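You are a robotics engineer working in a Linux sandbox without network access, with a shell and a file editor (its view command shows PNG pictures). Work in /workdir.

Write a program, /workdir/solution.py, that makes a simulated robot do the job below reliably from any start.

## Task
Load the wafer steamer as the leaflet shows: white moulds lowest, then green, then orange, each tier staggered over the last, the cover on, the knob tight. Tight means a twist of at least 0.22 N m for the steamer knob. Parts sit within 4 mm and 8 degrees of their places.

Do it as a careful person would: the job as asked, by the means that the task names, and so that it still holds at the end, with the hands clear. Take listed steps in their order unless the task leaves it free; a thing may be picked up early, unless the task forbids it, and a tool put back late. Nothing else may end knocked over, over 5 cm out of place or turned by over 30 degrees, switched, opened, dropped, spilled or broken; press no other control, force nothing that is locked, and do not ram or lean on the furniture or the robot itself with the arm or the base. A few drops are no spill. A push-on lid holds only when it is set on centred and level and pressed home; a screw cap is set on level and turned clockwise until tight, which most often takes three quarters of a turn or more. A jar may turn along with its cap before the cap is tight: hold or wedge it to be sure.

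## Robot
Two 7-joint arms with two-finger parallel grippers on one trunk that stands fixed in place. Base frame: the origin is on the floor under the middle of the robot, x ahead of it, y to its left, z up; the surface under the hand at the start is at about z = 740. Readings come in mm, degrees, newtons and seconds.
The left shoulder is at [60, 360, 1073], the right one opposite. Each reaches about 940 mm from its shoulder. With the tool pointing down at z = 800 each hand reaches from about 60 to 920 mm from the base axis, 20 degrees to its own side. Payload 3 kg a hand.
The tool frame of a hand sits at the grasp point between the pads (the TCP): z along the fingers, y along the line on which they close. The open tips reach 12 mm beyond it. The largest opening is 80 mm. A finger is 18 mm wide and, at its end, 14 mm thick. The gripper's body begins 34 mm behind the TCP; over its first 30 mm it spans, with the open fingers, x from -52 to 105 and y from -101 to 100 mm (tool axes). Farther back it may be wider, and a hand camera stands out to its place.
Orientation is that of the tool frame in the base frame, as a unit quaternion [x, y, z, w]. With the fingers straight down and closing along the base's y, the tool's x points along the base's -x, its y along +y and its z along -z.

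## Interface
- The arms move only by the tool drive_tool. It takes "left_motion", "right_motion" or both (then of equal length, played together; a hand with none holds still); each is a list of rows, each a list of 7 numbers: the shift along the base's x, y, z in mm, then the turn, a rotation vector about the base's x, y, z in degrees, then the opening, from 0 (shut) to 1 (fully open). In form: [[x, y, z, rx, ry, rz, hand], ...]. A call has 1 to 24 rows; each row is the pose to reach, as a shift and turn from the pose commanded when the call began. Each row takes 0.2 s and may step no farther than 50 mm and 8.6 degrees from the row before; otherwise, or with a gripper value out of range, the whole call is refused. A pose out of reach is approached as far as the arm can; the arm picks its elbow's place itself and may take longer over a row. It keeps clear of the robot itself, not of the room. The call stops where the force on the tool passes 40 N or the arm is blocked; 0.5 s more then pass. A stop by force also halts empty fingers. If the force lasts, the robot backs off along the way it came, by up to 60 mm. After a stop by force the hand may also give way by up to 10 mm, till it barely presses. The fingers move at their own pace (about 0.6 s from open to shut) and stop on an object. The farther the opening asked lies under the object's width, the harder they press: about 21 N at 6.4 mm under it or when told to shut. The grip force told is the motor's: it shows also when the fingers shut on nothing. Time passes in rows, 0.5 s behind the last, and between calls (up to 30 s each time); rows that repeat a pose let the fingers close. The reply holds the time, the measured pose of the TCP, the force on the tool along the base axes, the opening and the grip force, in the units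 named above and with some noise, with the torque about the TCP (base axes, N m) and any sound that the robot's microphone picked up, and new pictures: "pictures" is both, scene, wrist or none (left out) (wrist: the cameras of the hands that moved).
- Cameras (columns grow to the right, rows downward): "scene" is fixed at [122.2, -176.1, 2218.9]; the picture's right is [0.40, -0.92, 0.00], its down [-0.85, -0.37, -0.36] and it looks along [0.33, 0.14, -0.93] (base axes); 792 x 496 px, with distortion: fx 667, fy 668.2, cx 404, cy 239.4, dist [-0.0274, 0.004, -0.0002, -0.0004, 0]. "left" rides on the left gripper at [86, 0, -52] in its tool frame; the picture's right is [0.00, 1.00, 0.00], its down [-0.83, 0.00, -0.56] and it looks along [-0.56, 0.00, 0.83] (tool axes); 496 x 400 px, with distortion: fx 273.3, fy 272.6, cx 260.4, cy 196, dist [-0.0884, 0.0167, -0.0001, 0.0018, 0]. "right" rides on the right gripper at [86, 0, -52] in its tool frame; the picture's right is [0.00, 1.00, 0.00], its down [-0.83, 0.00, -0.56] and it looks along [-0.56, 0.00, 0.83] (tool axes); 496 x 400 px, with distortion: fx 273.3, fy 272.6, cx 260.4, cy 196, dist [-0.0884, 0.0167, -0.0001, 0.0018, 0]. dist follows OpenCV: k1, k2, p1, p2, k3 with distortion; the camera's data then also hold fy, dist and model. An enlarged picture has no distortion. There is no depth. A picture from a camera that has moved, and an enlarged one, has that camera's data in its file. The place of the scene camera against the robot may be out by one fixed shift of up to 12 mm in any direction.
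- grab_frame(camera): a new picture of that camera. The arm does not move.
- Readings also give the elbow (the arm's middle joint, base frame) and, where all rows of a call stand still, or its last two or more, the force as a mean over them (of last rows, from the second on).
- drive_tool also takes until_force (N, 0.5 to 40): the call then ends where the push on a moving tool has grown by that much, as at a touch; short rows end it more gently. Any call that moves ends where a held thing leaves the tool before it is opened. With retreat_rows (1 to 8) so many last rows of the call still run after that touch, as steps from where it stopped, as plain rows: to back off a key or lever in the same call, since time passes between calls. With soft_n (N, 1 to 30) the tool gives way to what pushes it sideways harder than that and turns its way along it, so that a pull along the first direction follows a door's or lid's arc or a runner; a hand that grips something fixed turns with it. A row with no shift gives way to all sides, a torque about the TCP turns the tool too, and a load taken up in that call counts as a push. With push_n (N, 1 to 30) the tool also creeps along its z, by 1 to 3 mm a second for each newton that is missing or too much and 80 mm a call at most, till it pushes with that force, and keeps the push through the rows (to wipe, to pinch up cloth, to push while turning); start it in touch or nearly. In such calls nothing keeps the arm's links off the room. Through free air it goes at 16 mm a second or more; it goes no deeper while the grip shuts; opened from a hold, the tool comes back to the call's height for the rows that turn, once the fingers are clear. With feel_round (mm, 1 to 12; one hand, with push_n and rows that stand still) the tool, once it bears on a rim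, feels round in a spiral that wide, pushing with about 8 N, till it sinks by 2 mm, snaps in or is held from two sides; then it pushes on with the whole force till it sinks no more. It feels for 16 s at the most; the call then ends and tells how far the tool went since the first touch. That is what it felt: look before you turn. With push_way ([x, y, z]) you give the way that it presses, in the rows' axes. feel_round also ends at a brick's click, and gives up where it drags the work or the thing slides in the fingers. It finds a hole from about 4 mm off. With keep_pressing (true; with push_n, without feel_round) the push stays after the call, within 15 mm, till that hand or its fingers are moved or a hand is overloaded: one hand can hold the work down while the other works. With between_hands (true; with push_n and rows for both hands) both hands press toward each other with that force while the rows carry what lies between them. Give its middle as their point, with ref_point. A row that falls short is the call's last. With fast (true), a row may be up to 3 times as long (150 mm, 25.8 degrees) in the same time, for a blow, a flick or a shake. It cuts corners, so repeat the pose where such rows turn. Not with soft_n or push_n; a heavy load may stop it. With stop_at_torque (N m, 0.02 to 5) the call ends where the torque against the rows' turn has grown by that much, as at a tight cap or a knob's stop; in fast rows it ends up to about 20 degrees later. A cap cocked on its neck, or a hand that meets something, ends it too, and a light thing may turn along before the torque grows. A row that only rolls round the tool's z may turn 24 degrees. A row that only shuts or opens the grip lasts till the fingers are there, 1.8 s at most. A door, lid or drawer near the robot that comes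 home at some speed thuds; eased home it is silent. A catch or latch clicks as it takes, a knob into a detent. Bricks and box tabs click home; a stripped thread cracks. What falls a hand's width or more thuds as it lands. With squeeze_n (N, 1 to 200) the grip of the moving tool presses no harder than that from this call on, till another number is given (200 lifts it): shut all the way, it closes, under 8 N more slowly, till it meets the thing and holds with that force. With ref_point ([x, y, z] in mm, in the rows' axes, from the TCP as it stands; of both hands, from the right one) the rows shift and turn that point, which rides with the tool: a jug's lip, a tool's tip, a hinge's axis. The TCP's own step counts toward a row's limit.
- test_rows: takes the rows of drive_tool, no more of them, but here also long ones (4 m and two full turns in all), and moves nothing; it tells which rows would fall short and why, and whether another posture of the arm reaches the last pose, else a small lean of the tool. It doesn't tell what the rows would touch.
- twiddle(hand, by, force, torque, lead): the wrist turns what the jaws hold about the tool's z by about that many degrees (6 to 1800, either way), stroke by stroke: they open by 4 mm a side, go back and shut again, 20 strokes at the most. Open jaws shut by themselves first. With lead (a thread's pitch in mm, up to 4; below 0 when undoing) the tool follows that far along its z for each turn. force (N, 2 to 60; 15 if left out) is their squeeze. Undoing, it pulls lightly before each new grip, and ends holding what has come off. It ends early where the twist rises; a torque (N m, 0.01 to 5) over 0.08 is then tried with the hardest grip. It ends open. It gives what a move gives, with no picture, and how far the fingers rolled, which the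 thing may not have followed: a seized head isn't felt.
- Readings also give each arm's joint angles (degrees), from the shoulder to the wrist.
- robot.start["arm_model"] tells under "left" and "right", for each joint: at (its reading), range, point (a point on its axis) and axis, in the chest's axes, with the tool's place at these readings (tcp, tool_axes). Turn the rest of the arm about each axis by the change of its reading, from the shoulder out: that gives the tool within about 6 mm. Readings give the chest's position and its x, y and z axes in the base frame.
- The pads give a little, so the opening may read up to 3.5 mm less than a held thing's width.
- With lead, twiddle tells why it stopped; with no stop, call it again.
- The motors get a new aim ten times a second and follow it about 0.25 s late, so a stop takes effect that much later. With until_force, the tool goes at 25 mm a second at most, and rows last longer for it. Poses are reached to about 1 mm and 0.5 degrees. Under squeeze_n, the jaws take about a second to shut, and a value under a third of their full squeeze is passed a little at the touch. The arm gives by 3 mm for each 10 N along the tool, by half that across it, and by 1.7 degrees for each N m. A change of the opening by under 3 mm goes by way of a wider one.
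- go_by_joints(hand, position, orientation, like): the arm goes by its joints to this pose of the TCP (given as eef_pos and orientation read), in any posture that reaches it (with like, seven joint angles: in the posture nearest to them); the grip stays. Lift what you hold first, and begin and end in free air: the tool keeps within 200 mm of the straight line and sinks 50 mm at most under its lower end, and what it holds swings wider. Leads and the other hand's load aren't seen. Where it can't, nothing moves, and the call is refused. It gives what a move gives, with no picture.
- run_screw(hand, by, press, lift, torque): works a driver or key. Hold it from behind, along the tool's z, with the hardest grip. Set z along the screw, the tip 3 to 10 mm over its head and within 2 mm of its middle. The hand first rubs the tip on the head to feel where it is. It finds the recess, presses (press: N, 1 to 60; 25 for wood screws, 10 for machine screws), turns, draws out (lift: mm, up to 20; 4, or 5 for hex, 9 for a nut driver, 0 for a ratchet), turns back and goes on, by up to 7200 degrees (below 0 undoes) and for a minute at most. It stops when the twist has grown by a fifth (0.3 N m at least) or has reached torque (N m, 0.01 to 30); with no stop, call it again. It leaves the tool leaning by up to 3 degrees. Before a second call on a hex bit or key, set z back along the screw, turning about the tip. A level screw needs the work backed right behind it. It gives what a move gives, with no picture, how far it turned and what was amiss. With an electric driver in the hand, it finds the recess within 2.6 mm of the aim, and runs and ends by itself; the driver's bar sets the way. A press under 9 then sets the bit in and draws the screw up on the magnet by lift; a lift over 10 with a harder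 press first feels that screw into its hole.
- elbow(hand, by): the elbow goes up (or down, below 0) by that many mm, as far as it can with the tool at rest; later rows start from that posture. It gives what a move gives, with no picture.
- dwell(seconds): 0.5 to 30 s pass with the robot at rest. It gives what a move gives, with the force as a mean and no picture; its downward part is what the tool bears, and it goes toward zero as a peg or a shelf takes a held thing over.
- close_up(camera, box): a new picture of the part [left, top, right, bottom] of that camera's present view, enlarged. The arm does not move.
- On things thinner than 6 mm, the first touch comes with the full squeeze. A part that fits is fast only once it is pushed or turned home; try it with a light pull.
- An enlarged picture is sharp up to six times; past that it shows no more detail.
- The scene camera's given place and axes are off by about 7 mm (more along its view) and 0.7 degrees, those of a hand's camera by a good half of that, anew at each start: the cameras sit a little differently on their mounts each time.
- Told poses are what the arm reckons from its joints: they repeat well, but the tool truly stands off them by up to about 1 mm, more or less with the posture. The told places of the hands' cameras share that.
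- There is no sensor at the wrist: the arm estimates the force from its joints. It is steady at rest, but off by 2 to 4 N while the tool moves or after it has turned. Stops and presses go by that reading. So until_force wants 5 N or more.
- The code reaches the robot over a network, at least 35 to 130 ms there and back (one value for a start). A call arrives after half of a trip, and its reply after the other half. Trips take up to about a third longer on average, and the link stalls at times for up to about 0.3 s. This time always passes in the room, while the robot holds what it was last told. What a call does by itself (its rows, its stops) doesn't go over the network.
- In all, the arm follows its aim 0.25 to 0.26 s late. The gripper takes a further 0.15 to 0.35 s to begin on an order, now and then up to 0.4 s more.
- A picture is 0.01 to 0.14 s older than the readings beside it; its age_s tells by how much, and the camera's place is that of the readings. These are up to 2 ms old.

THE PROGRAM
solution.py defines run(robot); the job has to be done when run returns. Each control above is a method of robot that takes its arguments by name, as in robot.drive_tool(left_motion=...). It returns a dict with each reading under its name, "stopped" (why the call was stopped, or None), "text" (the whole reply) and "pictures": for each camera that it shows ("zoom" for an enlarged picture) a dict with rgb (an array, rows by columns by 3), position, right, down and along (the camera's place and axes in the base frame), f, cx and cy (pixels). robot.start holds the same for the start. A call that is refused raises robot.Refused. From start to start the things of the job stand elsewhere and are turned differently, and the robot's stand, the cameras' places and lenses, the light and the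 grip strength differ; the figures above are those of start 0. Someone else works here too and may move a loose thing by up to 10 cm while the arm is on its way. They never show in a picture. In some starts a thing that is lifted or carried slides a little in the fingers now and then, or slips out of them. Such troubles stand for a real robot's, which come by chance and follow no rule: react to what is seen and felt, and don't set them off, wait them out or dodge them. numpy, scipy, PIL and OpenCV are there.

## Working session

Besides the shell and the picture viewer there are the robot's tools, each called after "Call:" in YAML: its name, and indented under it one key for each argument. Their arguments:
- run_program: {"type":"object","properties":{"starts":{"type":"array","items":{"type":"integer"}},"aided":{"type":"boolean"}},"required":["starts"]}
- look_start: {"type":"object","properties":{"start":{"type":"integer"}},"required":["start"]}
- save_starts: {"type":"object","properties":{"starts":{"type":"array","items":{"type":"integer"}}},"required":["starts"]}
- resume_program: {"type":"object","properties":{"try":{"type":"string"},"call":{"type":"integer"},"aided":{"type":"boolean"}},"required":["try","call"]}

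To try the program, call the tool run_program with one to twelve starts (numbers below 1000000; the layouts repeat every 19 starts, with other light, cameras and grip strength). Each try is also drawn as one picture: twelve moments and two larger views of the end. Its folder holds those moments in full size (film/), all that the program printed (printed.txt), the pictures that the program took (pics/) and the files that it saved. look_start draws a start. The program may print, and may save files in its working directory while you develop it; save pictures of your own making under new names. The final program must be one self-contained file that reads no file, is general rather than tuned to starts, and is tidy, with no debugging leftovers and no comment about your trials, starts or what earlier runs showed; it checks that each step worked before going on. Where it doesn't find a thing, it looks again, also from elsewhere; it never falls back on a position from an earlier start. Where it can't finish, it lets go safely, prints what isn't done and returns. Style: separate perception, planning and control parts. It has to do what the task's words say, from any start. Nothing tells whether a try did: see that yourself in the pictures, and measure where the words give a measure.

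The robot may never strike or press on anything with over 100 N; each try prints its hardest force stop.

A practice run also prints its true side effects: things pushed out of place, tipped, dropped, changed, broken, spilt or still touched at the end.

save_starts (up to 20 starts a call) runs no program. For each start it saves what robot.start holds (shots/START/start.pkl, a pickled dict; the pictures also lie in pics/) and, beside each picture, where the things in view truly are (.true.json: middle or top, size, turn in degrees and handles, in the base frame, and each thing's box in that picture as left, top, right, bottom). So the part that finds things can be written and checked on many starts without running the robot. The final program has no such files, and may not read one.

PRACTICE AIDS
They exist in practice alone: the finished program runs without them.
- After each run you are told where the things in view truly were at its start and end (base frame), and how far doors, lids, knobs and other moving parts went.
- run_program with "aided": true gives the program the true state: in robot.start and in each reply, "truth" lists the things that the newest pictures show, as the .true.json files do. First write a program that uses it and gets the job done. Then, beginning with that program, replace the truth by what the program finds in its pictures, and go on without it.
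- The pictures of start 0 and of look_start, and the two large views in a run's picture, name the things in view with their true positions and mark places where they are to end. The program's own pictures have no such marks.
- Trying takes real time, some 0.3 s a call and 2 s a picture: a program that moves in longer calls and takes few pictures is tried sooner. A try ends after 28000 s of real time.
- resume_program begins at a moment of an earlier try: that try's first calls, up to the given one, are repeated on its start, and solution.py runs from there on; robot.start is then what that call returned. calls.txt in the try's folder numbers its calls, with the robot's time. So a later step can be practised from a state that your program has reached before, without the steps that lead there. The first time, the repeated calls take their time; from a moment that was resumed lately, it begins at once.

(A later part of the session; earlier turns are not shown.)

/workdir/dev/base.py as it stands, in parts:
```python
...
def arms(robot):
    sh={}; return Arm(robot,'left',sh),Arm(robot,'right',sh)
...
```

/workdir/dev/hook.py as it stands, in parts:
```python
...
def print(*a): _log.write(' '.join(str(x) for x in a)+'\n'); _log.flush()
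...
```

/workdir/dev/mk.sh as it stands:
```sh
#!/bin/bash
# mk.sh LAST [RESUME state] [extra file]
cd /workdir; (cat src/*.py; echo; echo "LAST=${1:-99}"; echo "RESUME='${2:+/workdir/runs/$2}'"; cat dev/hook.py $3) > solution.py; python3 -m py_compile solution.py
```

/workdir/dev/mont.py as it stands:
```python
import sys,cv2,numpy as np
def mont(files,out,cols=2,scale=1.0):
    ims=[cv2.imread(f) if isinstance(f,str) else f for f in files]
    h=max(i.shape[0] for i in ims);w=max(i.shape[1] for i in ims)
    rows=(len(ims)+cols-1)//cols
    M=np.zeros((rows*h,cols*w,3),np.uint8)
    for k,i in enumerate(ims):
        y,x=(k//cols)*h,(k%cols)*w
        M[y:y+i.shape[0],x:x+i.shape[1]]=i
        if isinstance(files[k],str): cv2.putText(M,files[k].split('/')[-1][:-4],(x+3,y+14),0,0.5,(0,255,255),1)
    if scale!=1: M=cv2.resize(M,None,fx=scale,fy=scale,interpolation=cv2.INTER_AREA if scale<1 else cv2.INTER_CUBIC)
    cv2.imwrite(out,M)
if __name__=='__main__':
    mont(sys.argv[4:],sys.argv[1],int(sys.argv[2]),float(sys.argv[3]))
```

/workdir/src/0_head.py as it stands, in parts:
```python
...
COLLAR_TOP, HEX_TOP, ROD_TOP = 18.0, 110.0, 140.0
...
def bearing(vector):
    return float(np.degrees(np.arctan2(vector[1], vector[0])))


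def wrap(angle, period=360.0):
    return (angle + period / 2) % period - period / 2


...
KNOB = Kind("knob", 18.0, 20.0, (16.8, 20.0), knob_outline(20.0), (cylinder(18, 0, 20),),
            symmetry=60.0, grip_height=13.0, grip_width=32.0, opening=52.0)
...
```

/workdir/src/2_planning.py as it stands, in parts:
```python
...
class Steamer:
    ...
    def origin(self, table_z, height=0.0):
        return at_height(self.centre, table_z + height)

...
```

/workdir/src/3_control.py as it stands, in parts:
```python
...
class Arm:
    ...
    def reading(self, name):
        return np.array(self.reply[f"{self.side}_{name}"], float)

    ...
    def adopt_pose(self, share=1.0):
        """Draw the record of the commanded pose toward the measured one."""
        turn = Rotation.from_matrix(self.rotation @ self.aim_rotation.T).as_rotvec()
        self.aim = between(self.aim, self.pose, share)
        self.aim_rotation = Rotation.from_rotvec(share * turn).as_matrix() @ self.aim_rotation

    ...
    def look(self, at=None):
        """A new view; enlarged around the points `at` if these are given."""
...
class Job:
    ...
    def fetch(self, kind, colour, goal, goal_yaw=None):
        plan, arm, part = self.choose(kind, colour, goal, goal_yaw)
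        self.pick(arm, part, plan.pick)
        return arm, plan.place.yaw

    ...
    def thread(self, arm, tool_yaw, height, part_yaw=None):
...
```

View /tmp/m.png

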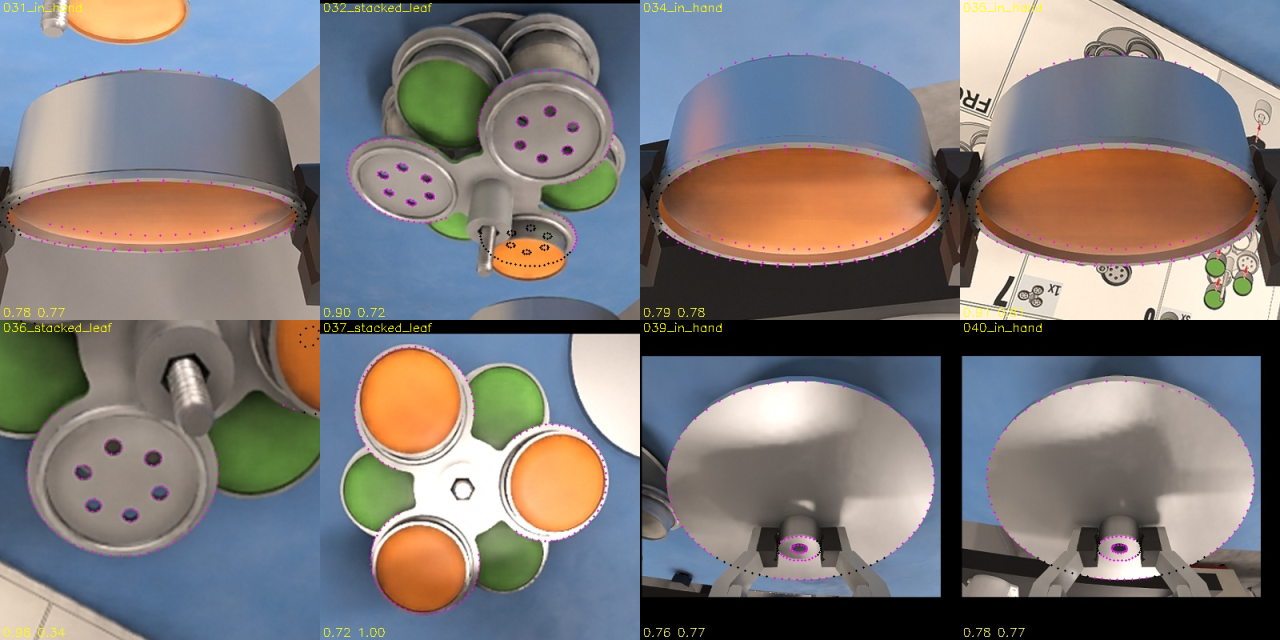

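```bash
cd /workdir && cat > /tmp/extra.py <<'E'
def extra(job,robot):
    st=job.world.steamer
    goal=st.origin(job.world.table_z,ROD_TOP)
    arm,yaw=job.fetch(KNOB,None,goal)
    job.thread(arm,yaw,128)
    arm.look()
    r=robot.twiddle(hand=arm.side,by=1800,force=15,torque=0.35,lead=1.25); print(r['text'])
    arm.reply=r; arm.adopt_pose(); arm.opening=float(arm.reading('width')); arm.look()
    r=robot.twiddle(hand=arm.side,by=1800,force=15,torque=0.35,lead=1.25); print(r['text'])
    arm.reply=r; arm.adopt_pose(); arm.opening=float(arm.reading('width')); arm.look()
E
dev/mk.sh 99 011_start0/state_end.pkl /tmp/extra.py
```

```text
(no output)
```

Call:
resume_program:
  try: "011_start0"
  call: 313

```text
start 0: the program ran to its end; ended at 819 s after 20 calls; force stops 0; side effects: none; picture: runs/012_start0/film.png
truly, at the start (base frame, mm): steamer foot middle [686.0, -14.0, 810.0], turned 162.0 degrees; steamer leaf middle [513.0, 178.0, 756.0], turned 170.0 degrees; white sago mould middle [540.0, -9.0, 749.0], turned 2.0 degrees; white sago mould middle [706.0, -394.0, 749.0], turned 3.0 degrees; white sago mould middle [474.0, -316.0, 749.0], turned -93.0 degrees; steamer leaf middle [724.0, 195.0, 756.0], turned -46.0 degrees; green sago mould middle [495.0, -103.0, 749.0], turned -178.0 degrees; green sago mould middle [589.0, -181.0, 749.0], turned -89.0 degrees; green sago mould middle [665.0, -494.0, 749.0], turned -113.0 degrees; steamer leaf middle [680.0, 469.0, 756.0], turned 17.0 degrees; orange sago mould middle [561.0, -287.0, 749.0], turned 53.0 degrees; orange sago mould middle [507.0, -412.0, 749.0], turned -97.0 degrees; orange sago mould middle [563.0, -552.0, 749.0], turned 130.0 degrees; drip cover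 middle [727.0, -209.0, 751.0], turned -92.0 degrees; steamer knob middle [463.0, -30.0, 750.0], turned 90.0 degrees
truly, at the end (base frame, mm): steamer foot middle [687.0, -14.0, 810.0], turned 162.0 degrees; steamer leaf middle [679.0, -5.0, 774.0], turned -138.0 degrees; white sago mould middle [737.0, -3.0, 770.0], turned 41.0 degrees; white sago mould middle [671.0, -62.0, 770.0], turned -167.0 degrees; steamer leaf middle [675.0, -16.0, 806.0], turned -79.0 degrees; drip cover middle [687.0, -14.0, 859.0], turned -92.0 degrees; steamer knob middle [687.0, -14.0, 880.0], turned -150.0 degrees; leaflet middle [972.0, 57.0, 873.0], turned -99.0 degrees
```

```bash
cd /workdir && cat runs/012_start0/log.txt | grep -v -E '^(left|right|chest)' | cut -c1-420;  python3 dev/mont.py /tmp/m.png 3 0.9 $(ls runs/012_start0/fits/*.jpg) $(ls runs/012_start0/pics/*.png | tail -3)
```

```text
END after call 0 real 0
  #1 661.2 r [688.7,-14.2,916.1] F[-0.8,0.1,-1.2] Tz-0.08 w79.6/0.0 q[28,39,0,84,0,56,-161]  
  #2 663.7 r [464.0,-30.6,825.3] F[0.4,1.9,-3.0] Tz-0.01 w79.6/0.1 q[44,21,-4,133,3,26,-114]  
  #3 picture 1 drive_tool
  FIT 1 fit_on_table (array([464.34, -31.33, 740.64]), 30.2)
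  #4 666.4 r [464.9,-31.0,787.2] F[-1.2,1.4,-0.3] Tz-0.04 w51.6/0.1 q[43,26,-3,132,4,22,-114]  
  #5 668.5 r [464.4,-31.8,757.1] F[0.9,-0.9,-1.0] Tz-0.06 w51.6/0.1 q[43,31,-4,131,6,18,-116] {'until_force': 8.0} 
  #6 670.2 r [464.2,-31.6,757.1] F[1.4,-1.5,-1.5] Tz-0.07 w33.8/21.0 q[43,31,-4,131,6,18,-116]  
  HOLD knob [  0.01  -0.28 -16.46] tilt -0.0 (tool -0.0, yaw 151) roll -0.1
  #7 672.0 r [464.9,-31.3,811.7] F[1.6,-1.3,-1.8] Tz0.0 w33.8/20.5 q[44,23,-4,133,4,25,-115]  
  #8 672.9 r [464.8,-31.3,811.4] F[2.2,-1.5,-2.3] Tz-0.09 w33.8/21.2 q[44,23,-4,133,4,25,-115]  
  #9 picture 2 close_up
  FIT 2 fit_in_hand [464.4  -30.68 794.85] yaw 30.5 lean [ 0.05 -0.15] sup 1.00 vis 0.60
  HOLD knob [  0.65  -0.31 -16.55] tilt 0.1 (tool -0.0, yaw 151) roll -0.0
  #10 676.5 r [688.5,-15.7,917.3] F[-2.1,0.4,-1.0] Tz-0.06 w33.8/21.1 q[34,39,-6,85,5,57,-124]  
  #11 677.3 r [688.4,-15.7,917.2] F[-1.2,0.3,-0.9] Tz-0.11 w33.8/20.5 q[34,39,-6,85,5,56,-124]  
  #12 picture 3 close_up
  FIT 3 fit_in_hand [688.07 -15.19 900.83] yaw 29.8 lean [-0.03 -0.16] sup 0.98 vis 0.60
  HOLD knob [  0.54  -0.25 -16.37] tilt 0.0 (tool -0.0, yaw 150) roll 0.0
  #13 679.0 r [688.5,-15.3,901.1] F[0.9,-0.1,-0.5] Tz0.0 w33.8/20.9 q[33,40,-6,85,5,55,-124]  
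  #14 680.3 r [688.2,-15.3,894.4] F[-0.3,-1.1,2.2] Tz0.05 w33.8/21.1 q[33,41,-6,85,5,54,-124] {'until_force': 8.0} ["stopped in row 3 (right hand): the force on the tool changed by as much as was asked; the commanded pose now lies on the row's line, as far along as the tool got"]
  #15 681.6 r [688.2,-15.3,894.4] F[-0.8,-0.8,2.2] Tz0.04 w33.8/21.2 q[33,41,-6,85,5,54,-124]  
gap 10.394236927633528
  #16 picture 4 drive_tool
  #17 750.1 r [686.8,-14.7,890.6] F[7.2,4.7,-10.1] Tz-0.08 w52.0/0.1 q[44,43,-19,84,15,56,111] {'hand': 'right', 'by': 1800, 'force': 15, 'torque': 0.35, 'lead': 1.25} ['fingers rolled: 1140.0', 'strokes: 7']
time: 750.1
fingers rolled: 1140.0
strokes: 7
  #18 picture 5 drive_tool
  #19 818.4 r [687.5,-14.3,888.1] F[8.4,3.9,-8.9] Tz-0.06 w52.0/0.0 q[40,43,-14,84,11,56,113] {'hand': 'right', 'by': 1800, 'force': 15, 'torque': 0.35, 'lead': 1.25} ['fingers rolled: 900.0', 'strokes: 6']
time: 818.4
fingers rolled: 900.0
strokes: 6
  #20 picture 6 drive_tool
```

View /tmp/m.png

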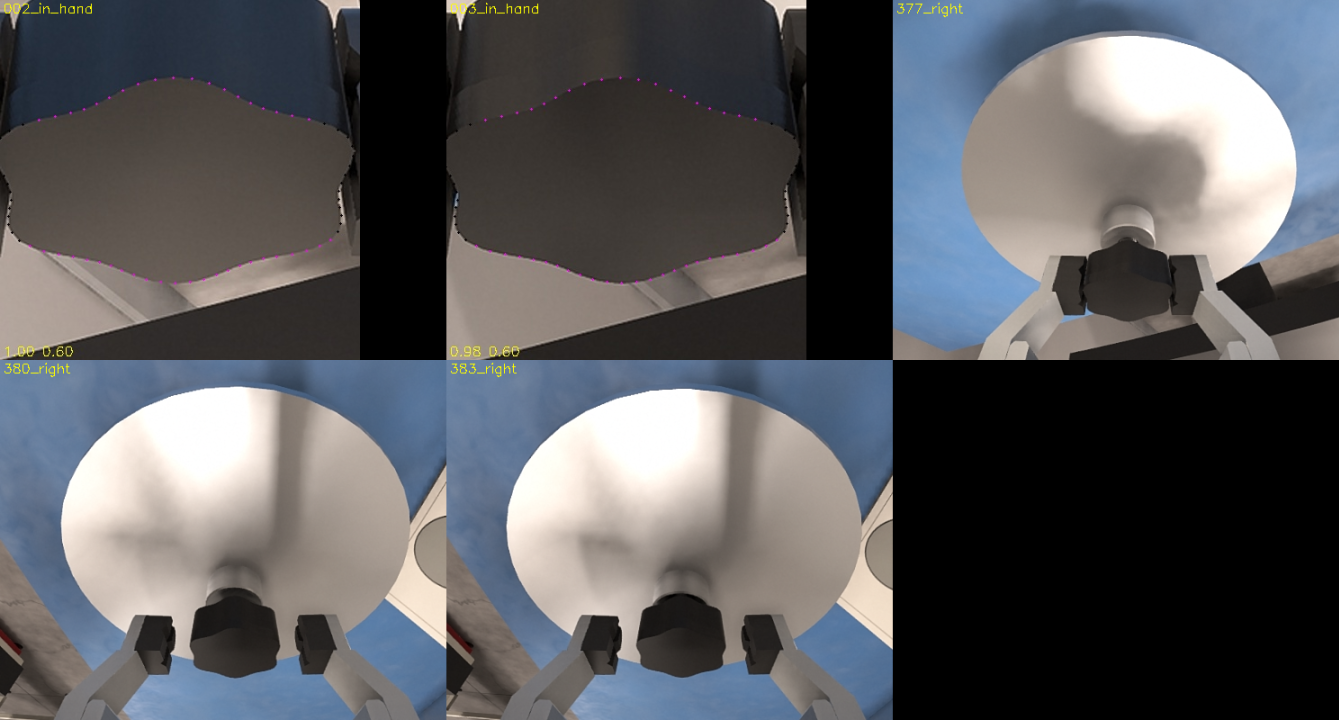

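```bash
cd /workdir && cat > /tmp/extra.py <<'E'
def extra(job,robot):
    arm=job.arms[1]; arm.load=None
    r=robot.twiddle(hand=arm.side,by=720,force=15,torque=0.35,lead=1.25); print(r['text']); print({k:v for k,v in r.items() if k not in ('text',) and not k.startswith(('left','right'))})
    r=robot.dwell(seconds=1)
E
dev/mk.sh 99 011_start0/state_end.pkl /tmp/extra.py
```

```text
(no output)
```

Call:
resume_program:
  try: "012_start0"
  call: 333

```text
start 0: the program ran to its end; ended at 849 s after 2 calls; force stops 0; side effects: none; picture: runs/013_start0/film.png
truly, at the start (base frame, mm): steamer foot middle [686.0, -14.0, 810.0], turned 162.0 degrees; steamer leaf middle [513.0, 178.0, 756.0], turned 170.0 degrees; white sago mould middle [540.0, -9.0, 749.0], turned 2.0 degrees; white sago mould middle [706.0, -394.0, 749.0], turned 3.0 degrees; white sago mould middle [474.0, -316.0, 749.0], turned -93.0 degrees; steamer leaf middle [724.0, 195.0, 756.0], turned -46.0 degrees; green sago mould middle [495.0, -103.0, 749.0], turned -178.0 degrees; green sago mould middle [589.0, -181.0, 749.0], turned -89.0 degrees; green sago mould middle [665.0, -494.0, 749.0], turned -113.0 degrees; steamer leaf middle [680.0, 469.0, 756.0], turned 17.0 degrees; orange sago mould middle [561.0, -287.0, 749.0], turned 53.0 degrees; orange sago mould middle [507.0, -412.0, 749.0], turned -97.0 degrees; orange sago mould middle [563.0, -552.0, 749.0], turned 130.0 degrees; drip cover middle [727.0, -209.0, 751.0], turned -92.0 degrees; steamer knob middle [463.0, -30.0, 750.0], turned 90.0 degrees
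truly, at the end (base frame, mm): steamer foot middle [687.0, -14.0, 810.0], turned 156.0 degrees; steamer leaf middle [679.0, -4.0, 774.0], turned -143.0 degrees; steamer leaf middle [674.0, -15.0, 806.0], turned -84.0 degrees; green sago mould middle [637.0, -18.0, 802.0], turned -134.0 degrees; green sago mould middle [708.0, 32.0, 802.0], turned -84.0 degrees; steamer leaf middle [682.0, -25.0, 838.0], turned -24.0 degrees; drip cover middle [686.0, -14.0, 859.0], turned -98.0 degrees; steamer knob middle [687.0, -14.0, 880.0], turned 57.0 degrees; leaflet middle [972.0, 57.0, 873.0], turned -99.0 degrees
```

```bash
cd /workdir && cat runs/013_start0/log.txt | cut -c1-520
```

```text
END after call 0 real 0
  #1 847.5 r [686.8,-14.8,887.4] F[6.9,4.3,-7.5] Tz-0.27 w52.2/0.0 q[32,42,-4,84,4,55,68] {'hand': 'right', 'by': 720, 'force': 15, 'torque': 0.35, 'lead': 1.25} ['fingers rolled: 130.0', 'strokes: 3', 'stopped: the twist at the wrist rose to the torque asked for']
time: 847.5
left_eef_pos: [264.5, 322.6, 1154.2]
left_orientation: [0.322, 0.879, 0.294, 0.192]
left_force: [-4.1, -0.2, 0.5]
left_mean force: [-4.03, -0.13, 0.05]
left_wrist_torque: [0.05, -0.52, -0.42]
left_width: 45.4
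left_gripper_force: 0.0
left_joint angles: [73.3, -85.9, -8.2, 166.7, -49.6, 108.8, 20.9]
left_elbow: [-16.9, 660.1, 1177.1]
right_eef_pos: [686.8, -14.8, 887.4]
right_orientation: [0.349, 0.937, -0.004, -0.005]
right_force: [6.9, 4.3, -7.5]
right_mean force: [6.44, 4.66, -7.35]
right_wrist_torque: [-0.17, 0.93, -0.27]
right_width: 52.2
right_gripper_force: 0.0
right_joint angles: [32.3, 41.7, -4.5, 84.4, 3.8, 54.9, 67.6]
right_elbow: [293.0, -220.0, 1254.1]
chest position: [-0.1, -0.3, 1073.1]
chest axes: [[1.0, 0.0, 0.0], [0.0, 1.0, 0.0], [0.0, 0.0, 1.0]]
fingers rolled: 130.0
strokes: 3
stopped: the twist at the wrist rose to the torque asked for
{'stopped': 'the twist at the wrist rose to the torque asked for', 'time': 847.5, 'chest position': [-0.1, -0.3, 1073.1], 'chest axes': [[1.0, 0.0, 0.0], [0.0, 1.0, 0.0], [0.0, 0.0, 1.0]], 'fingers rolled': 130.0, 'strokes': 3, 'pictures': {}}
  #2 849.1 r [686.8,-14.8,887.4] F[7.4,4.5,-7.2] Tz-0.27 w52.2/0.0 q[32,42,-4,84,4,55,68] {'seconds': 1} 
```

```bash
cd /workdir && grep -E '^  #[0-9]+ [0-9.]+ l' runs/011_start0/log.txt | tail -32 | cut -c1-260; grep left_eef runs/012_start0/log.txt
```

```text
  #35 381.8 l [638.2,-22.9,810.9] F[0.1,0.6,1.9] Tz0.05 w51.3/21.0 q[34,45,-1,92,1,43,-107] {'until_force': 8.0} 
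  #36 383.0 l [637.7,-22.8,810.7] F[-0.4,1.1,0.0] Tz0.03 w51.3/21.1 q[35,45,-1,92,1,43,-107]  
  #37 384.2 l [637.8,-22.8,809.5] F[2.2,0.0,-2.3] Tz-0.09 w68.2/0.0 q[35,45,-1,92,1,43,-107]  
  #38 386.5 l [637.6,-22.9,914.4] F[1.3,-0.3,0.1] Tz-0.04 w68.2/0.0 q[35,35,-2,92,1,53,-107]  
  #40 393.3 l [399.6,470.0,1049.9] F[0.0,0.5,2.0] Tz-0.47 w68.2/0.2 q[6,-36,-23,154,-15,61,-6]  
  #58 426.1 l [399.6,470.0,1049.9] F[-1.1,-2.0,1.2] Tz-0.36 w80.0/0.0 q[6,-36,-23,154,-15,61,-5]  
  #60 434.6 l [700.2,7.6,911.7] F[-1.0,-3.3,-0.1] Tz-0.65 w80.0/0.1 q[20,50,-2,71,46,76,61]  
  #62 440.9 l [676.8,478.6,838.1] F[-0.4,-1.3,-2.7] Tz-0.29 w80.0/0.0 q[14,38,-17,105,-44,52,-53]  
  #64 443.7 l [676.7,478.5,797.5] F[1.0,0.8,-0.6] Tz-0.03 w46.0/0.1 q[14,43,-17,104,-45,49,-50]  
  #65 445.8 l [676.4,479.1,768.3] F[-0.6,0.4,-1.5] Tz0.05 w46.0/0.1 q[13,47,-17,102,-45,47,-49] {'until_force': 8.0} 
  #66 447.5 l [676.3,479.1,768.3] F[-0.1,-0.1,-0.8] Tz0.25 w24.1/20.8 q[13,47,-17,102,-45,47,-49]  
  #67 449.3 l [676.7,478.8,823.1] F[-0.3,-1.6,-3.9] Tz-0.06 w24.1/21.1 q[14,40,-17,105,-45,51,-52]  
  #69 453.3 l [679.5,305.2,823.1] F[-0.4,-0.8,-0.8] Tz0.05 w0.0/14.4 q[25,39,-12,104,-46,54,-49]  ['stopped in row 9 (left hand): the held thing left the tool; the commanded pose is now the measured one']
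  #70 455.0 l [679.5,307.4,823.6] F[-0.4,-1.6,-0.5] Tz0.02 w80.0/0.1 q[25,39,-12,104,-46,55,-49]  
  #71 456.2 l [679.5,307.4,823.6] F[-0.1,-1.3,-0.9] Tz0.03 w80.0/0.1 q[25,39,-12,104,-46,55,-49]  
  #73 461.1 l [399.9,472.4,1050.8] F[-0.5,-1.9,1.3] Tz-0.12 w80.0/0.1 q[-2,-34,-16,153,-10,60,-10]  
  #75 465.6 l [620.5,442.0,1031.3] F[-2.6,-1.1,0.6] Tz-0.21 w80.0/0.0 q[5,6,-14,118,2,57,-9]  
  #77 470.7 l [619.7,111.7,1029.7] F[-1.8,-1.3,1.6] Tz-0.26 w80.0/0.1 q[23,13,1,108,0,59,24]  
  #79 474.3 l [419.9,111.5,1049.6] F[-2.3,-2.4,1.1] Tz-0.12 w80.0/0.0 q[31,-18,4,141,2,56,34]  
  #81 479.3 l [700.1,8.2,912.7] F[-2.6,-5.5,-0.3] Tz-0.59 w80.0/0.0 q[16,50,5,71,41,74,62]  
  #83 485.8 l [678.0,426.7,838.5] F[0.5,-1.6,-2.3] Tz0.15 w80.0/0.0 q[10,36,-7,106,-51,55,-49]  
  #85 488.9 l [678.0,427.3,798.5] F[-0.2,-1.9,-1.1] Tz0.06 w45.9/0.1 q[10,41,-8,104,-52,53,-46]  
  #86 490.9 l [678.2,427.7,768.7] F[-0.7,-0.1,0.0] Tz-0.13 w45.9/0.2 q[11,45,-9,103,-52,51,-45] {'until_force': 8.0} 
  #87 492.6 l [678.0,427.8,768.4] F[-0.5,1.7,-2.2] Tz-0.15 w24.1/20.8 q[11,45,-9,103,-52,50,-45]  
  #88 494.4 l [678.2,427.6,823.4] F[0.4,0.9,-0.8] Tz-0.06 w24.1/20.7 q[11,38,-9,106,-51,53,-48]  
  #90 500.7 l [685.4,-15.3,928.2] F[-0.6,0.9,-1.4] Tz-0.1 w23.4/21.3 q[37,48,6,71,-49,78,-60]  
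  #92 508.3 l [685.8,-15.5,913.2] F[-0.6,1.0,0.1] Tz0.06 w23.4/20.7 q[38,52,5,67,-47,81,-58]  
  #93 511.9 l [686.0,-15.5,850.4] F[0.9,0.4,-1.1] Tz-0.07 w23.4/20.8 q[38,57,5,66,-48,77,-55] {'until_force': 8.0} 
  #94 513.2 l [686.0,-15.5,850.4] F[1.3,0.3,-1.1] Tz-0.07 w23.4/21.1 q[38,57,5,66,-48,77,-55]  
  #95 514.2 l [686.0,-15.6,849.3] F[1.3,0.0,-0.2] Tz-0.01 w46.4/0.0 q[38,58,5,65,-47,78,-55]  
  #96 516.0 l [685.8,-15.5,913.8] F[-0.4,0.6,-4.3] Tz-0.07 w46.4/0.2 q[38,52,5,67,-46,81,-58]  
  #98 523.2 l [399.9,470.8,1050.3] F[-0.8,-1.6,0.0] Tz-0.27 w46.4/0.0 q[-6,-34,-12,154,-7,59,-12]  
left_eef_pos: [264.5, 322.6, 1154.2]
left_eef_pos: [264.5, 322.6, 1154.2]
```

View /workdir/runs/011_start0/film.png

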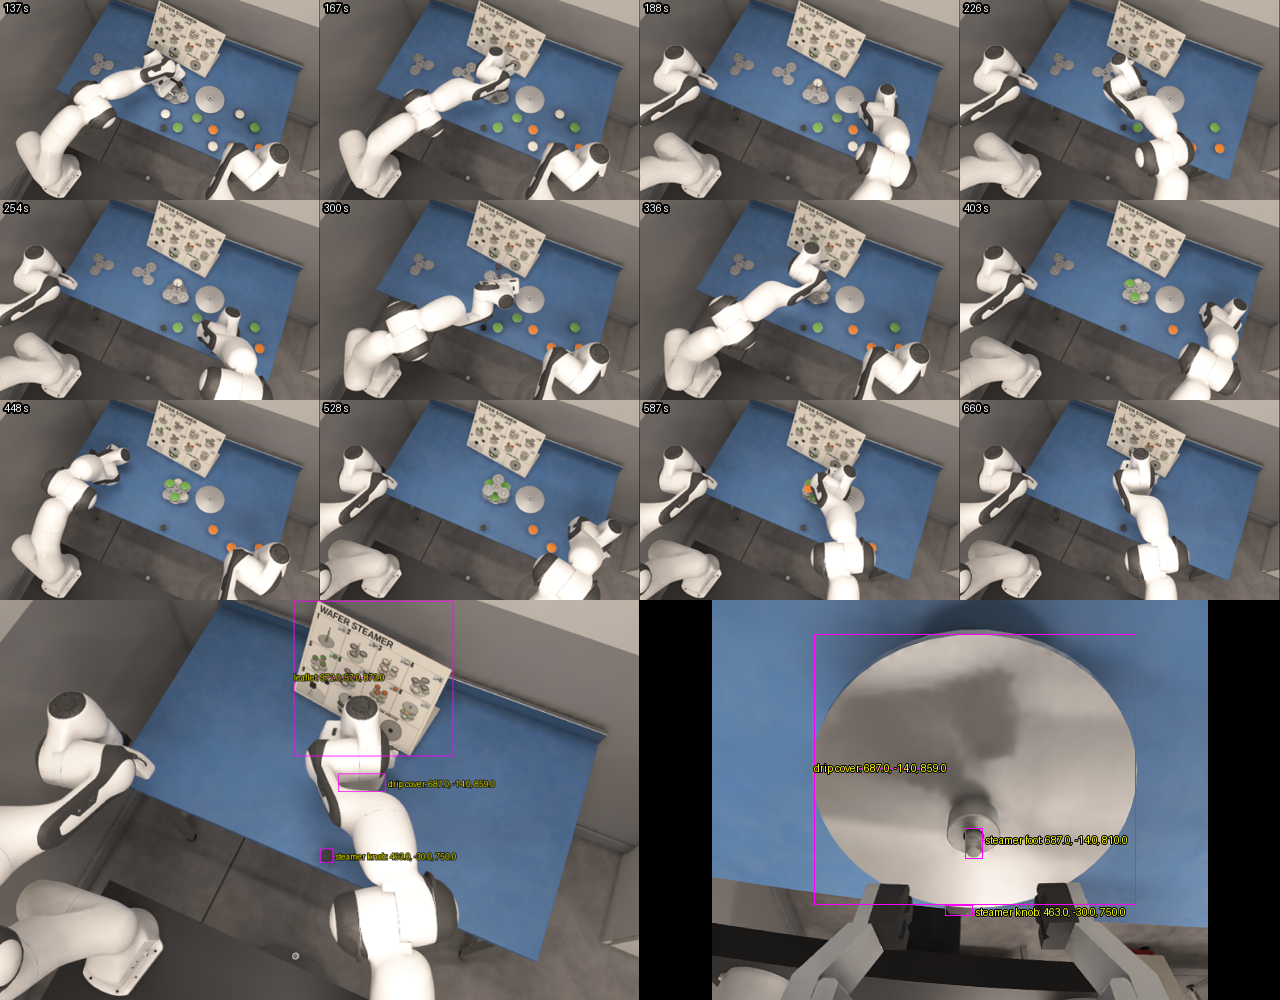

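```bash
cd /workdir && ls runs/012_start0/film; python3 dev/mont.py /tmp/m.png 3 0.5 $(ls runs/012_start0/film/* | tail -6)
```

```text
00_311s.png
01_346s.png
02_366s.png
03_411s.png
04_434s.png
05_486s.png
06_512s.png
07_577s.png
08_613s.png
09_680s.png
10_750s.png
11_819s.png
```

View /tmp/m.png

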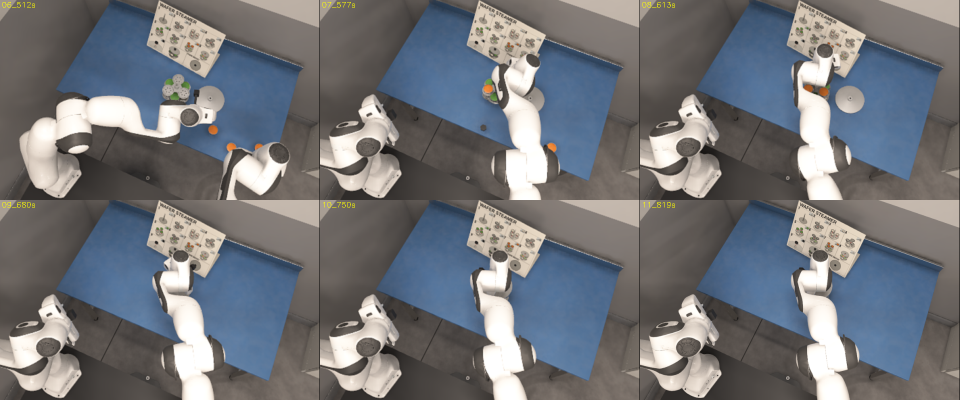

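```bash
cd /workdir && cat > /tmp/extra.py <<'E'
def extra(job,robot):
    R=robot.r
    def show(tag,r):
        q=Rotation.from_quat(r['right_orientation']).as_matrix()
        print(tag,f"yaw {bearing(q[:,1])-90:.1f} z {r['right_eef_pos'][2]} F {r.get('right_mean force')} T {r['right_wrist_torque']} w {r['right_width']}/{r['right_gripper_force']}",r['stopped'] or '',[l for l in r['text'].split('\n') if 'sound' in l])
    def d(rows,**k): return R.drive_tool(right_motion=rows,**k)
    def truth():
        r=R.grab_frame(camera='right'); print([(t['name'],t['yaw'],t['centre'][2]) for t in r['truth'] if 'mould' not in t['name']])
    o=52/80
    show('rest',d([[0,0,0,0,0,0,o]]*3)); show('rest',d([[0,0,0,0,0,0,o]]*3)); truth()
    for a in (4,4,4,-2,-2,-2,-2,-2,-2): show(f'free {a}',d([[0,0,0,0,0,a,o]]*3))
    show('grip',d([[0,0,0,0,0,0,0]]*3))
    for k in range(10): show('turn',d([[0,0,0,0,0,-2,0]]*3))
    truth()
    show('open',d([[0,0,0,0,0,0,o]]*3)); truth()
    show('grip',d([[0,0,0,0,0,0,0]]*3))
    show('press',d([[0,0,-k,0,0,0,0] for k in (1,2,3,4,5,5,5)]))
    for k in range(8): show('turn',d([[0,0,0,0,0,-2,0]]*3))
    show('open',d([[0,0,0,0,0,0,o]]*3)); truth()
E
dev/mk.sh 99 011_start0/state_end.pkl /tmp/extra.py
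```

```text
(no output)
```

Call:
resume_program:
  try: "013_start0"
  call: 335
  aided: true

```text
start 0: the program ran to its end; ended at 894 s after 38 calls; force stops 0; side effects: none; picture: runs/014_start0/film.png
truly, at the start (base frame, mm): steamer foot middle [686.0, -14.0, 810.0], turned 162.0 degrees; steamer leaf middle [513.0, 178.0, 756.0], turned 170.0 degrees; white sago mould middle [540.0, -9.0, 749.0], turned 2.0 degrees; white sago mould middle [706.0, -394.0, 749.0], turned 3.0 degrees; white sago mould middle [474.0, -316.0, 749.0], turned -93.0 degrees; steamer leaf middle [724.0, 195.0, 756.0], turned -46.0 degrees; green sago mould middle [495.0, -103.0, 749.0], turned -178.0 degrees; green sago mould middle [589.0, -181.0, 749.0], turned -89.0 degrees; green sago mould middle [665.0, -494.0, 749.0], turned -113.0 degrees; steamer leaf middle [680.0, 469.0, 756.0], turned 17.0 degrees; orange sago mould middle [561.0, -287.0, 749.0], turned 53.0 degrees; orange sago mould middle [507.0, -412.0, 749.0], turned -97.0 degrees; orange sago mould middle [563.0, -552.0, 749.0], turned 130.0 degrees; drip cover middle [727.0, -209.0, 751.0], turned -92.0 degrees; steamer knob middle [463.0, -30.0, 750.0], turned 90.0 degrees
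truly, at the end (base frame, mm): steamer foot middle [688.0, -12.0, 810.0], turned 149.0 degrees; steamer leaf middle [682.0, -1.0, 774.0], turned -151.0 degrees; steamer leaf middle [675.0, -11.0, 806.0], turned -92.0 degrees; green sago mould middle [638.0, -9.0, 802.0], turned -141.0 degrees; green sago mould middle [715.0, 31.0, 802.0], turned -91.0 degrees; steamer leaf middle [681.0, -22.0, 838.0], turned -31.0 degrees; drip cover middle [688.0, -11.0, 859.0], turned -105.0 degrees; steamer knob middle [688.0, -12.0, 880.0], turned 46.0 degrees; leaflet middle [972.0, 57.0, 873.0], turned -99.0 degrees
```

```bash
cd /workdir && cat runs/014_start0/log.txt | cut -c1-320
```

```text
END after call 0 real 0
rest yaw -40.9 z 887.4 F [7.23, 4.75, -7.25] T [-0.26, 1.0, -0.28] w 52.2/0.1  []
rest yaw -40.9 z 887.4 F [6.79, 4.97, -7.25] T [-0.26, 0.97, -0.25] w 52.2/0.0  []
[('steamer foot', 156.0, 810.0), ('steamer leaf', -143.0, 774.0), ('steamer leaf', -84.0, 806.0), ('steamer leaf', -24.0, 838.0), ('drip cover', -98.0, 859.0), ('steamer knob', 57.0, 880.0), ('leaflet', -99.0, 873.0)]
free 4 yaw -36.9 z 887.4 F [6.32, 4.0, -7.88] T [-0.25, 0.94, -0.25] w 52.2/0.2  []
free 4 yaw -32.8 z 887.3 F [6.7, 4.65, -8.17] T [-0.33, 1.03, -0.05] w 52.2/0.1  []
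free 4 yaw -28.8 z 887.3 F [6.78, 3.36, -6.98] T [-0.31, 1.13, -0.22] w 52.2/0.1  []
free -2 yaw -30.8 z 887.3 F [6.48, 4.37, -6.93] T [-0.39, 0.87, -0.1] w 52.2/0.0  []
free -2 yaw -32.8 z 887.2 F [7.18, 5.65, -6.81] T [-0.53, 0.99, -0.13] w 52.2/0.0  []
free -2 yaw -34.8 z 887.2 F [7.41, 4.36, -7.0] T [-0.22, 1.12, 0.11] w 52.2/0.1  []
free -2 yaw -36.6 z 887.2 F [6.55, 4.11, -8.27] T [-0.22, 0.95, -0.15] w 52.2/0.1  []
free -2 yaw -38.9 z 887.2 F [6.04, 5.45, -7.76] T [-0.51, 0.82, 0.03] w 52.2/0.1  []
free -2 yaw -40.9 z 887.2 F [6.66, 5.57, -7.28] T [-0.52, 0.96, -0.05] w 52.2/0.1  []
grip yaw -40.9 z 887.2 F [6.01, 5.7, -6.61] T [-0.39, 0.98, -0.09] w 34.0/20.1  []
turn yaw -42.5 z 887.2 F [4.92, 5.65, -6.96] T [-0.51, 0.81, 0.21] w 34.0/20.9  []
turn yaw -44.5 z 887.2 F [4.85, 4.59, -7.05] T [-0.38, 0.85, 0.21] w 34.2/21.4  []
turn yaw -46.2 z 887.2 F [4.99, 5.13, -7.1] T [-0.53, 0.76, 0.24] w 34.2/20.5  []
turn yaw -48.5 z 887.2 F [4.88, 3.46, -7.67] T [-0.28, 0.67, 0.03] w 34.2/21.2  []
turn yaw -50.6 z 887.2 F [6.31, 3.73, -7.79] T [-0.47, 0.9, 0.12] w 34.2/21.4  []
turn yaw -52.5 z 887.2 F [6.86, 4.23, -5.52] T [-0.3, 0.86, 0.12] w 34.4/20.8  []
turn yaw -54.3 z 887.2 F [5.81, 3.99, -7.87] T [-0.34, 0.77, 0.07] w 34.4/20.8  []
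turn yaw -56.5 z 887.2 F [6.92, 3.55, -6.9] T [-0.13, 0.98, 0.15] w 34.4/21.2  []
turn yaw -58.6 z 887.2 F [7.63, 4.33, -6.13] T [-0.24, 0.94, 0.18] w 34.2/20.9  []
turn yaw -60.3 z 887.2 F [5.46, 4.89, -8.56] T [-0.39, 0.82, 0.12] w 34.2/21.2  []
[('steamer foot', 151.0, 810.0), ('steamer leaf', -149.0, 774.0), ('steamer leaf', -90.0, 806.0), ('steamer leaf', -29.0, 838.0), ('drip cover', -103.0, 859.0), ('steamer knob', 49.0, 880.0), ('leaflet', -99.0, 873.0)]
open yaw -60.8 z 887.5 F [5.43, 5.38, -9.69] T [-0.38, 0.89, -0.15] w 52.2/0.0  []
[('steamer foot', 151.0, 810.0), ('steamer leaf', -149.0, 774.0), ('steamer leaf', -90.0, 806.0), ('steamer leaf', -29.0, 838.0), ('drip cover', -103.0, 859.0), ('steamer knob', 49.0, 880.0), ('leaflet', -99.0, 873.0)]
grip yaw -60.9 z 887.5 F [5.3, 5.96, -9.85] T [-0.58, 0.9, -0.22] w 34.2/21.1  []
press yaw -60.9 z 887.4 F [2.76, 4.24, -1.03] T [-0.69, 1.1, -0.12] w 34.2/21.0  []
turn yaw -62.6 z 887.4 F [4.47, 3.99, -1.84] T [-0.53, 1.14, 0.13] w 34.0/20.9  []
turn yaw -64.4 z 887.3 F [3.85, 3.64, -1.29] T [-0.46, 1.07, 0.1] w 34.0/20.6  []
turn yaw -66.4 z 887.0 F [3.49, 2.29, -0.61] T [-0.56, 1.08, 0.14] w 34.0/21.0  []
turn yaw -68.2 z 886.8 F [3.45, 0.41, 0.91] T [-0.28, 1.29, 0.27] w 33.9/21.1  []
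turn yaw -70.4 z 886.5 F [4.9, 0.68, -0.56] T [-0.42, 1.23, 0.15] w 33.9/21.4  []
turn yaw -72.3 z 886.3 F [4.73, 3.13, -0.38] T [-0.5, 1.21, 0.12] w 33.8/21.3  []
turn yaw -74.6 z 885.8 F [4.62, 3.72, -0.7] T [-0.36, 0.97, 0.16] w 33.8/21.0  []
turn yaw -76.4 z 885.6 F [6.28, 4.96, -3.71] T [-0.45, 0.94, 0.06] w 33.8/20.8  []
open yaw -76.5 z 885.7 F [6.86, 4.84, -8.79] T [-0.38, 0.88, -0.33] w 51.8/0.0  []
[('steamer foot', 149.0, 810.0), ('steamer leaf', -151.0, 774.0), ('steamer leaf', -92.0, 806.0), ('steamer leaf', -31.0, 838.0), ('drip cover', -105.0, 859.0), ('steamer knob', 46.0, 880.0), ('leaflet', -99.0, 873.0)]
```

```bash
cd /workdir && cat > /tmp/extra.py <<'E'
def extra(job,robot):
    R=robot.r
    def yaw(r): return bearing(Rotation.from_quat(r['right_orientation']).as_matrix()[:,1])-90
    def d(rows,**k): return R.drive_tool(right_motion=rows,**k)
    def truth():
        r=R.grab_frame(camera='right'); t={t['name']:t['yaw'] for t in r['truth']}
        f=t.get('steamer foot',np.nan)
        return f"foot {f} cover {t['drip cover']} knob {t['steamer knob']} rel {wrap(t['steamer knob']-f)}"
    def rest():
        rs=[R.dwell(seconds=.5) for _ in range(3)]
        return np.array([r['right_wrist_torque'][2] for r in rs]),np.mean([yaw(r) for r in rs]),np.mean([r['right_force'][2] for r in rs])
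    o=46/80
    d([[0,0,0,0,0,20*k,o] for k in range(1,12)])
    d([[0,0,0,0,0,0,0]])
    d([[0,0,-.03*k,0,0,-10*k,0] for k in range(1,9)])
    def cycle(a,**k):
        d([[0,0,0,0,0,0,0]])
        n=max(1,int(a/3))
        r=d(([[0]*7]*6 if k else [])+[[0,0,0,0,0,-a*(j+1)/n,0] for j in range(n)],**k); t1,y1,f1=rest()
        d([[0,0,0,0,0,0,o]]); t2,y2,f2=rest()
        print(f"{a} {k} hand {y2:.1f} T0 {r['right_wrist_torque'][2]} {t1} -> {t2} dT {t1.mean()-t2.mean():.2f} dyaw {(y1-y2)/1.7:.2f} dF {f1-f2:.1f} z {r['right_eef_pos'][2]}",truth(),r['stopped'] or '')
    for a in [10]*3+[6]*9: cycle(a)
    for k in range(2): cycle(15,push_n=5)
    for k in range(2): cycle(15,push_n=10)
E
dev/mk.sh 99 011_start0/state_end.pkl /tmp/extra.py
```

```text
(no output)
```

Call:
resume_program:
  try: "012_start0"
  call: 333
  aided: true

```text
start 0: the program ran to its end; ended at 1008 s after 163 calls; force stops 0; side effects: none; picture: runs/015_start0/film.png
truly, at the start (base frame, mm): steamer foot middle [686.0, -14.0, 810.0], turned 162.0 degrees; steamer leaf middle [513.0, 178.0, 756.0], turned 170.0 degrees; white sago mould middle [540.0, -9.0, 749.0], turned 2.0 degrees; white sago mould middle [706.0, -394.0, 749.0], turned 3.0 degrees; white sago mould middle [474.0, -316.0, 749.0], turned -93.0 degrees; steamer leaf middle [724.0, 195.0, 756.0], turned -46.0 degrees; green sago mould middle [495.0, -103.0, 749.0], turned -178.0 degrees; green sago mould middle [589.0, -181.0, 749.0], turned -89.0 degrees; green sago mould middle [665.0, -494.0, 749.0], turned -113.0 degrees; steamer leaf middle [680.0, 469.0, 756.0], turned 17.0 degrees; orange sago mould middle [561.0, -287.0, 749.0], turned 53.0 degrees; orange sago mould middle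 [507.0, -412.0, 749.0], turned -97.0 degrees; orange sago mould middle [563.0, -552.0, 749.0], turned 130.0 degrees; drip cover middle [727.0, -209.0, 751.0], turned -92.0 degrees; steamer knob middle [463.0, -30.0, 750.0], turned 90.0 degrees
truly, at the end (base frame, mm): steamer foot middle [692.0, -10.0, 810.0], turned 151.0 degrees; steamer leaf middle [685.0, 1.0, 774.0], turned -148.0 degrees; steamer leaf middle [679.0, -10.0, 806.0], turned -89.0 degrees; green sago mould middle [642.0, -9.0, 802.0], turned -138.0 degrees; green sago mould middle [717.0, 34.0, 802.0], turned -89.0 degrees; steamer leaf middle [686.0, -21.0, 838.0], turned -29.0 degrees; drip cover middle [691.0, -9.0, 859.0], turned -103.0 degrees; steamer knob middle [692.0, -10.0, 880.0], turned 36.0 degrees; leaflet middle [972.0, 57.0, 873.0], turned -99.0 degrees
```

```bash
cd /workdir && cat runs/015_start0/log.txt | cut -c1-320
```

```text
END after call 0 real 0
10 {} hand 39.4 T0 -0.06 [-0.06 -0.06 -0.07] -> [0.05 0.09 0.03] dT -0.12 dyaw 0.00 dF -0.1 z 887.9 foot 162.0 cover -92.0 knob 120.0 rel -42.0 
10 {} hand 29.5 T0 -0.18 [-0.17 -0.17 -0.17] -> [-0.23 -0.23 -0.29] dT 0.08 dyaw 0.00 dF 0.2 z 887.8 foot 162.0 cover -92.0 knob 110.0 rel -52.0 
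10 {} hand 19.3 T0 -0.07 [-0.06 -0.07 -0.07] -> [-0.09 -0.13 -0.12] dT 0.05 dyaw 0.28 dF 1.9 z 887.8 foot 162.0 cover -92.0 knob 100.0 rel -62.0 
6 {} hand 13.4 T0 0.05 [ 0.    0.   -0.01] -> [ 0.03  0.03 -0.02] dT -0.02 dyaw 0.00 dF 0.4 z 887.7 foot 162.0 cover -92.0 knob 94.0 rel -68.0 
6 {} hand 7.6 T0 0.03 [-0.03 -0.02  0.01] -> [-0.02 -0.1  -0.12] dT 0.07 dyaw 0.00 dF 0.7 z 887.7 foot 162.0 cover -92.0 knob 88.0 rel -74.0 
6 {} hand 1.8 T0 0.07 [0.02 0.   0.01] -> [0.06 0.08 0.01] dT -0.04 dyaw 0.00 dF -0.5 z 887.7 foot 162.0 cover -92.0 knob 83.0 rel -79.0 
6 {} hand -4.2 T0 0.0 [-0.04 -0.04 -0.03] -> [ 0.02  0.   -0.13] dT 0.00 dyaw 0.00 dF -0.2 z 887.6 foot 162.0 cover -92.0 knob 77.0 rel -85.0 
6 {} hand -10.7 T0 0.08 [ 0.   -0.03  0.  ] -> [-0.12 -0.08 -0.09] dT 0.09 dyaw 0.29 dF 0.3 z 887.6 foot 162.0 cover -92.0 knob 71.0 rel -91.0 
6 {} hand -16.3 T0 0.17 [ 0.07  0.02 -0.04] -> [-0.11 -0.07 -0.11] dT 0.11 dyaw 0.02 dF -0.0 z 887.8 foot 162.0 cover -92.0 knob 67.0 rel -95.0 
6 {} hand -22.4 T0 0.04 [-0.1  -0.11 -0.23] -> [-0.09 -0.1  -0.19] dT -0.02 dyaw 0.02 dF -0.4 z 887.8 foot 161.0 cover -93.0 knob 66.0 rel -95.0 
6 {} hand -28.4 T0 0.11 [ 0.08 -0.07 -0.11] -> [-0.38 -0.36 -0.29] dT 0.31 dyaw 0.11 dF 0.1 z 887.8 foot 160.0 cover -94.0 knob 62.0 rel -98.0 
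6 {} hand -34.4 T0 0.27 [ 0.07  0.13 -0.03] -> [-0.18 -0.2  -0.25] dT 0.27 dyaw -0.04 dF 0.5 z 887.7 foot 158.0 cover -96.0 knob 59.0 rel -99.0 
15 {'push_n': 5} hand -49.5 T0 0.03 [-0.02  0.02 -0.04] -> [-0.27 -0.33 -0.29] dT 0.28 dyaw 0.08 dF 9.5 z 885.8 foot 158.0 cover -96.0 knob 59.0 rel -99.0 
15 {'push_n': 5} hand -64.0 T0 0.12 [-0.05 -0.11 -0.03] -> [-0.05 -0.08 -0.09] dT 0.01 dyaw 0.00 dF 11.7 z 885.3 foot 157.0 cover -97.0 knob 56.0 rel -101.0 
15 {'push_n': 10} hand -79.0 T0 0.29 [0.22 0.09 0.31] -> [-0.19 -0.18 -0.09] dT 0.36 dyaw 0.11 dF 16.7 z 883.9 foot 155.0 cover -99.0 knob 44.0 rel -111.0 
15 {'push_n': 10} hand -94.3 T0 0.02 [0.04 0.08 0.09] -> [-0.05 -0.1  -0.08] dT 0.15 dyaw 0.00 dF 12.9 z 881.7 foot 151.0 cover -103.0 knob 36.0 rel -115.0 
```

```bash
cd /workdir && cat > /tmp/extra.py <<'E'
def extra(job,robot):
    R=robot.r; last=[R.start]
    def yaw(r): return bearing(Rotation.from_quat(r['right_orientation']).as_matrix()[:,1])-90
    def d(rows,**k): last[0]=R.drive_tool(right_motion=rows,**k); return last[0]
    def truth():
        r=R.grab_frame(camera='right'); t={t['name']:t for t in r['truth']}
        f=t['steamer foot']['yaw'] if 'steamer foot' in t else t['drip cover']['yaw']+254; k=t['steamer knob']
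        return k,f"foot {f} knob {k['yaw']} {k['centre']} rel {wrap(k['yaw']-f)}"
    o=46/80
    d([[0,0,0,0,0,20*k,o] for k in range(1,7)])
    def cycle(a,press,**kw):
        k,s=truth(); r=last[0]
        sh=np.array(k['centre'])+[.5,-.5,5]-r['right_eef_pos']; t=wrap(k['yaw']-yaw(r),60)
        d([[*(sh*j/5),0,0,t*j/5,o] for j in range(1,6)])
        f0=d([[0]*7])['right_force'][2]
        r=d([[0,0,-press*j/3,0,0,0,0] for j in (1,2,3)]); y0=yaw(r); t0=r['right_wrist_torque'][2]; f1=r['right_force'][2]; w=r['right_width']
        n=int(a/3)
        r=d([[0,0,0,0,0,-a*(j+1)/n,0] for j in range(n)],**kw)
        print(f"{a} {press} {kw} F {f1-f0:.1f} {r['right_force'][2]-f0:.1f} turned {yaw(r)-y0:.1f} dT {r['right_wrist_torque'][2]-t0:.2f} w {w} {r['right_width']}",(r['stopped'] or '')[:60],truth()[1])
        d([[0,0,press,0,0,0,0],[0,0,press,0,0,0,o]])
    cycle(12,0); cycle(12,0)
    for k in range(4): cycle(12,4)
    for t in (.3,.4,.5,.6,.7,.8): cycle(12,4,stop_at_torque=t)
    for t in (.2,.3,.4,.5): cycle(12,0,stop_at_torque=t)
    for t in (.05,.1,.1,.15,.15,.2,.2,.25):
        r=d([[0,0,0,0,0,-3*j,o] for j in (1,2,3,4)],stop_at_torque=t); print('air',t,(r['stopped'] or '')[:30]); d([[0,0,0,0,0,12,o]])
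E
dev/mk.sh 99 011_start0/state_end.pkl /tmp/extra.py
```

```text
(no output)
```

Call:
resume_program:
  try: "013_start0"
  call: 335
  aided: true

```text
start 0: the program ran to its end; ended at 997 s after 129 calls; force stops 0; side effects: none; picture: runs/016_start0/film.png
truly, at the start (base frame, mm): steamer foot middle [686.0, -14.0, 810.0], turned 162.0 degrees; steamer leaf middle [513.0, 178.0, 756.0], turned 170.0 degrees; white sago mould middle [540.0, -9.0, 749.0], turned 2.0 degrees; white sago mould middle [706.0, -394.0, 749.0], turned 3.0 degrees; white sago mould middle [474.0, -316.0, 749.0], turned -93.0 degrees; steamer leaf middle [724.0, 195.0, 756.0], turned -46.0 degrees; green sago mould middle [495.0, -103.0, 749.0], turned -178.0 degrees; green sago mould middle [589.0, -181.0, 749.0], turned -89.0 degrees; green sago mould middle [665.0, -494.0, 749.0], turned -113.0 degrees; steamer leaf middle [680.0, 469.0, 756.0], turned 17.0 degrees; orange sago mould middle [561.0, -287.0, 749.0], turned 53.0 degrees; orange sago mould middle [507.0, -412.0, 749.0], turned -97.0 degrees; orange sago mould middle [563.0, -552.0, 749.0], turned 130.0 degrees; drip cover middle [727.0, -209.0, 751.0], turned -92.0 degrees; steamer knob middle [463.0, -30.0, 750.0], turned 90.0 degrees
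truly, at the end (base frame, mm): steamer foot middle [693.0, -19.0, 810.0], turned 114.0 degrees; steamer leaf middle [694.0, -7.0, 774.0], turned 174.0 degrees; steamer leaf middle [683.0, -12.0, 806.0], turned -127.0 degrees; green sago mould middle [654.0, 10.0, 802.0], turned -176.0 degrees; green sago mould middle [740.0, 0.0, 802.0], turned -126.0 degrees; steamer leaf middle [682.0, -24.0, 838.0], turned -66.0 degrees; drip cover middle [693.0, -19.0, 859.0], turned -140.0 degrees; steamer knob middle [693.0, -19.0, 880.0], turned 7.0 degrees; leaflet middle [972.0, 57.0, 873.0], turned -99.0 degrees
```

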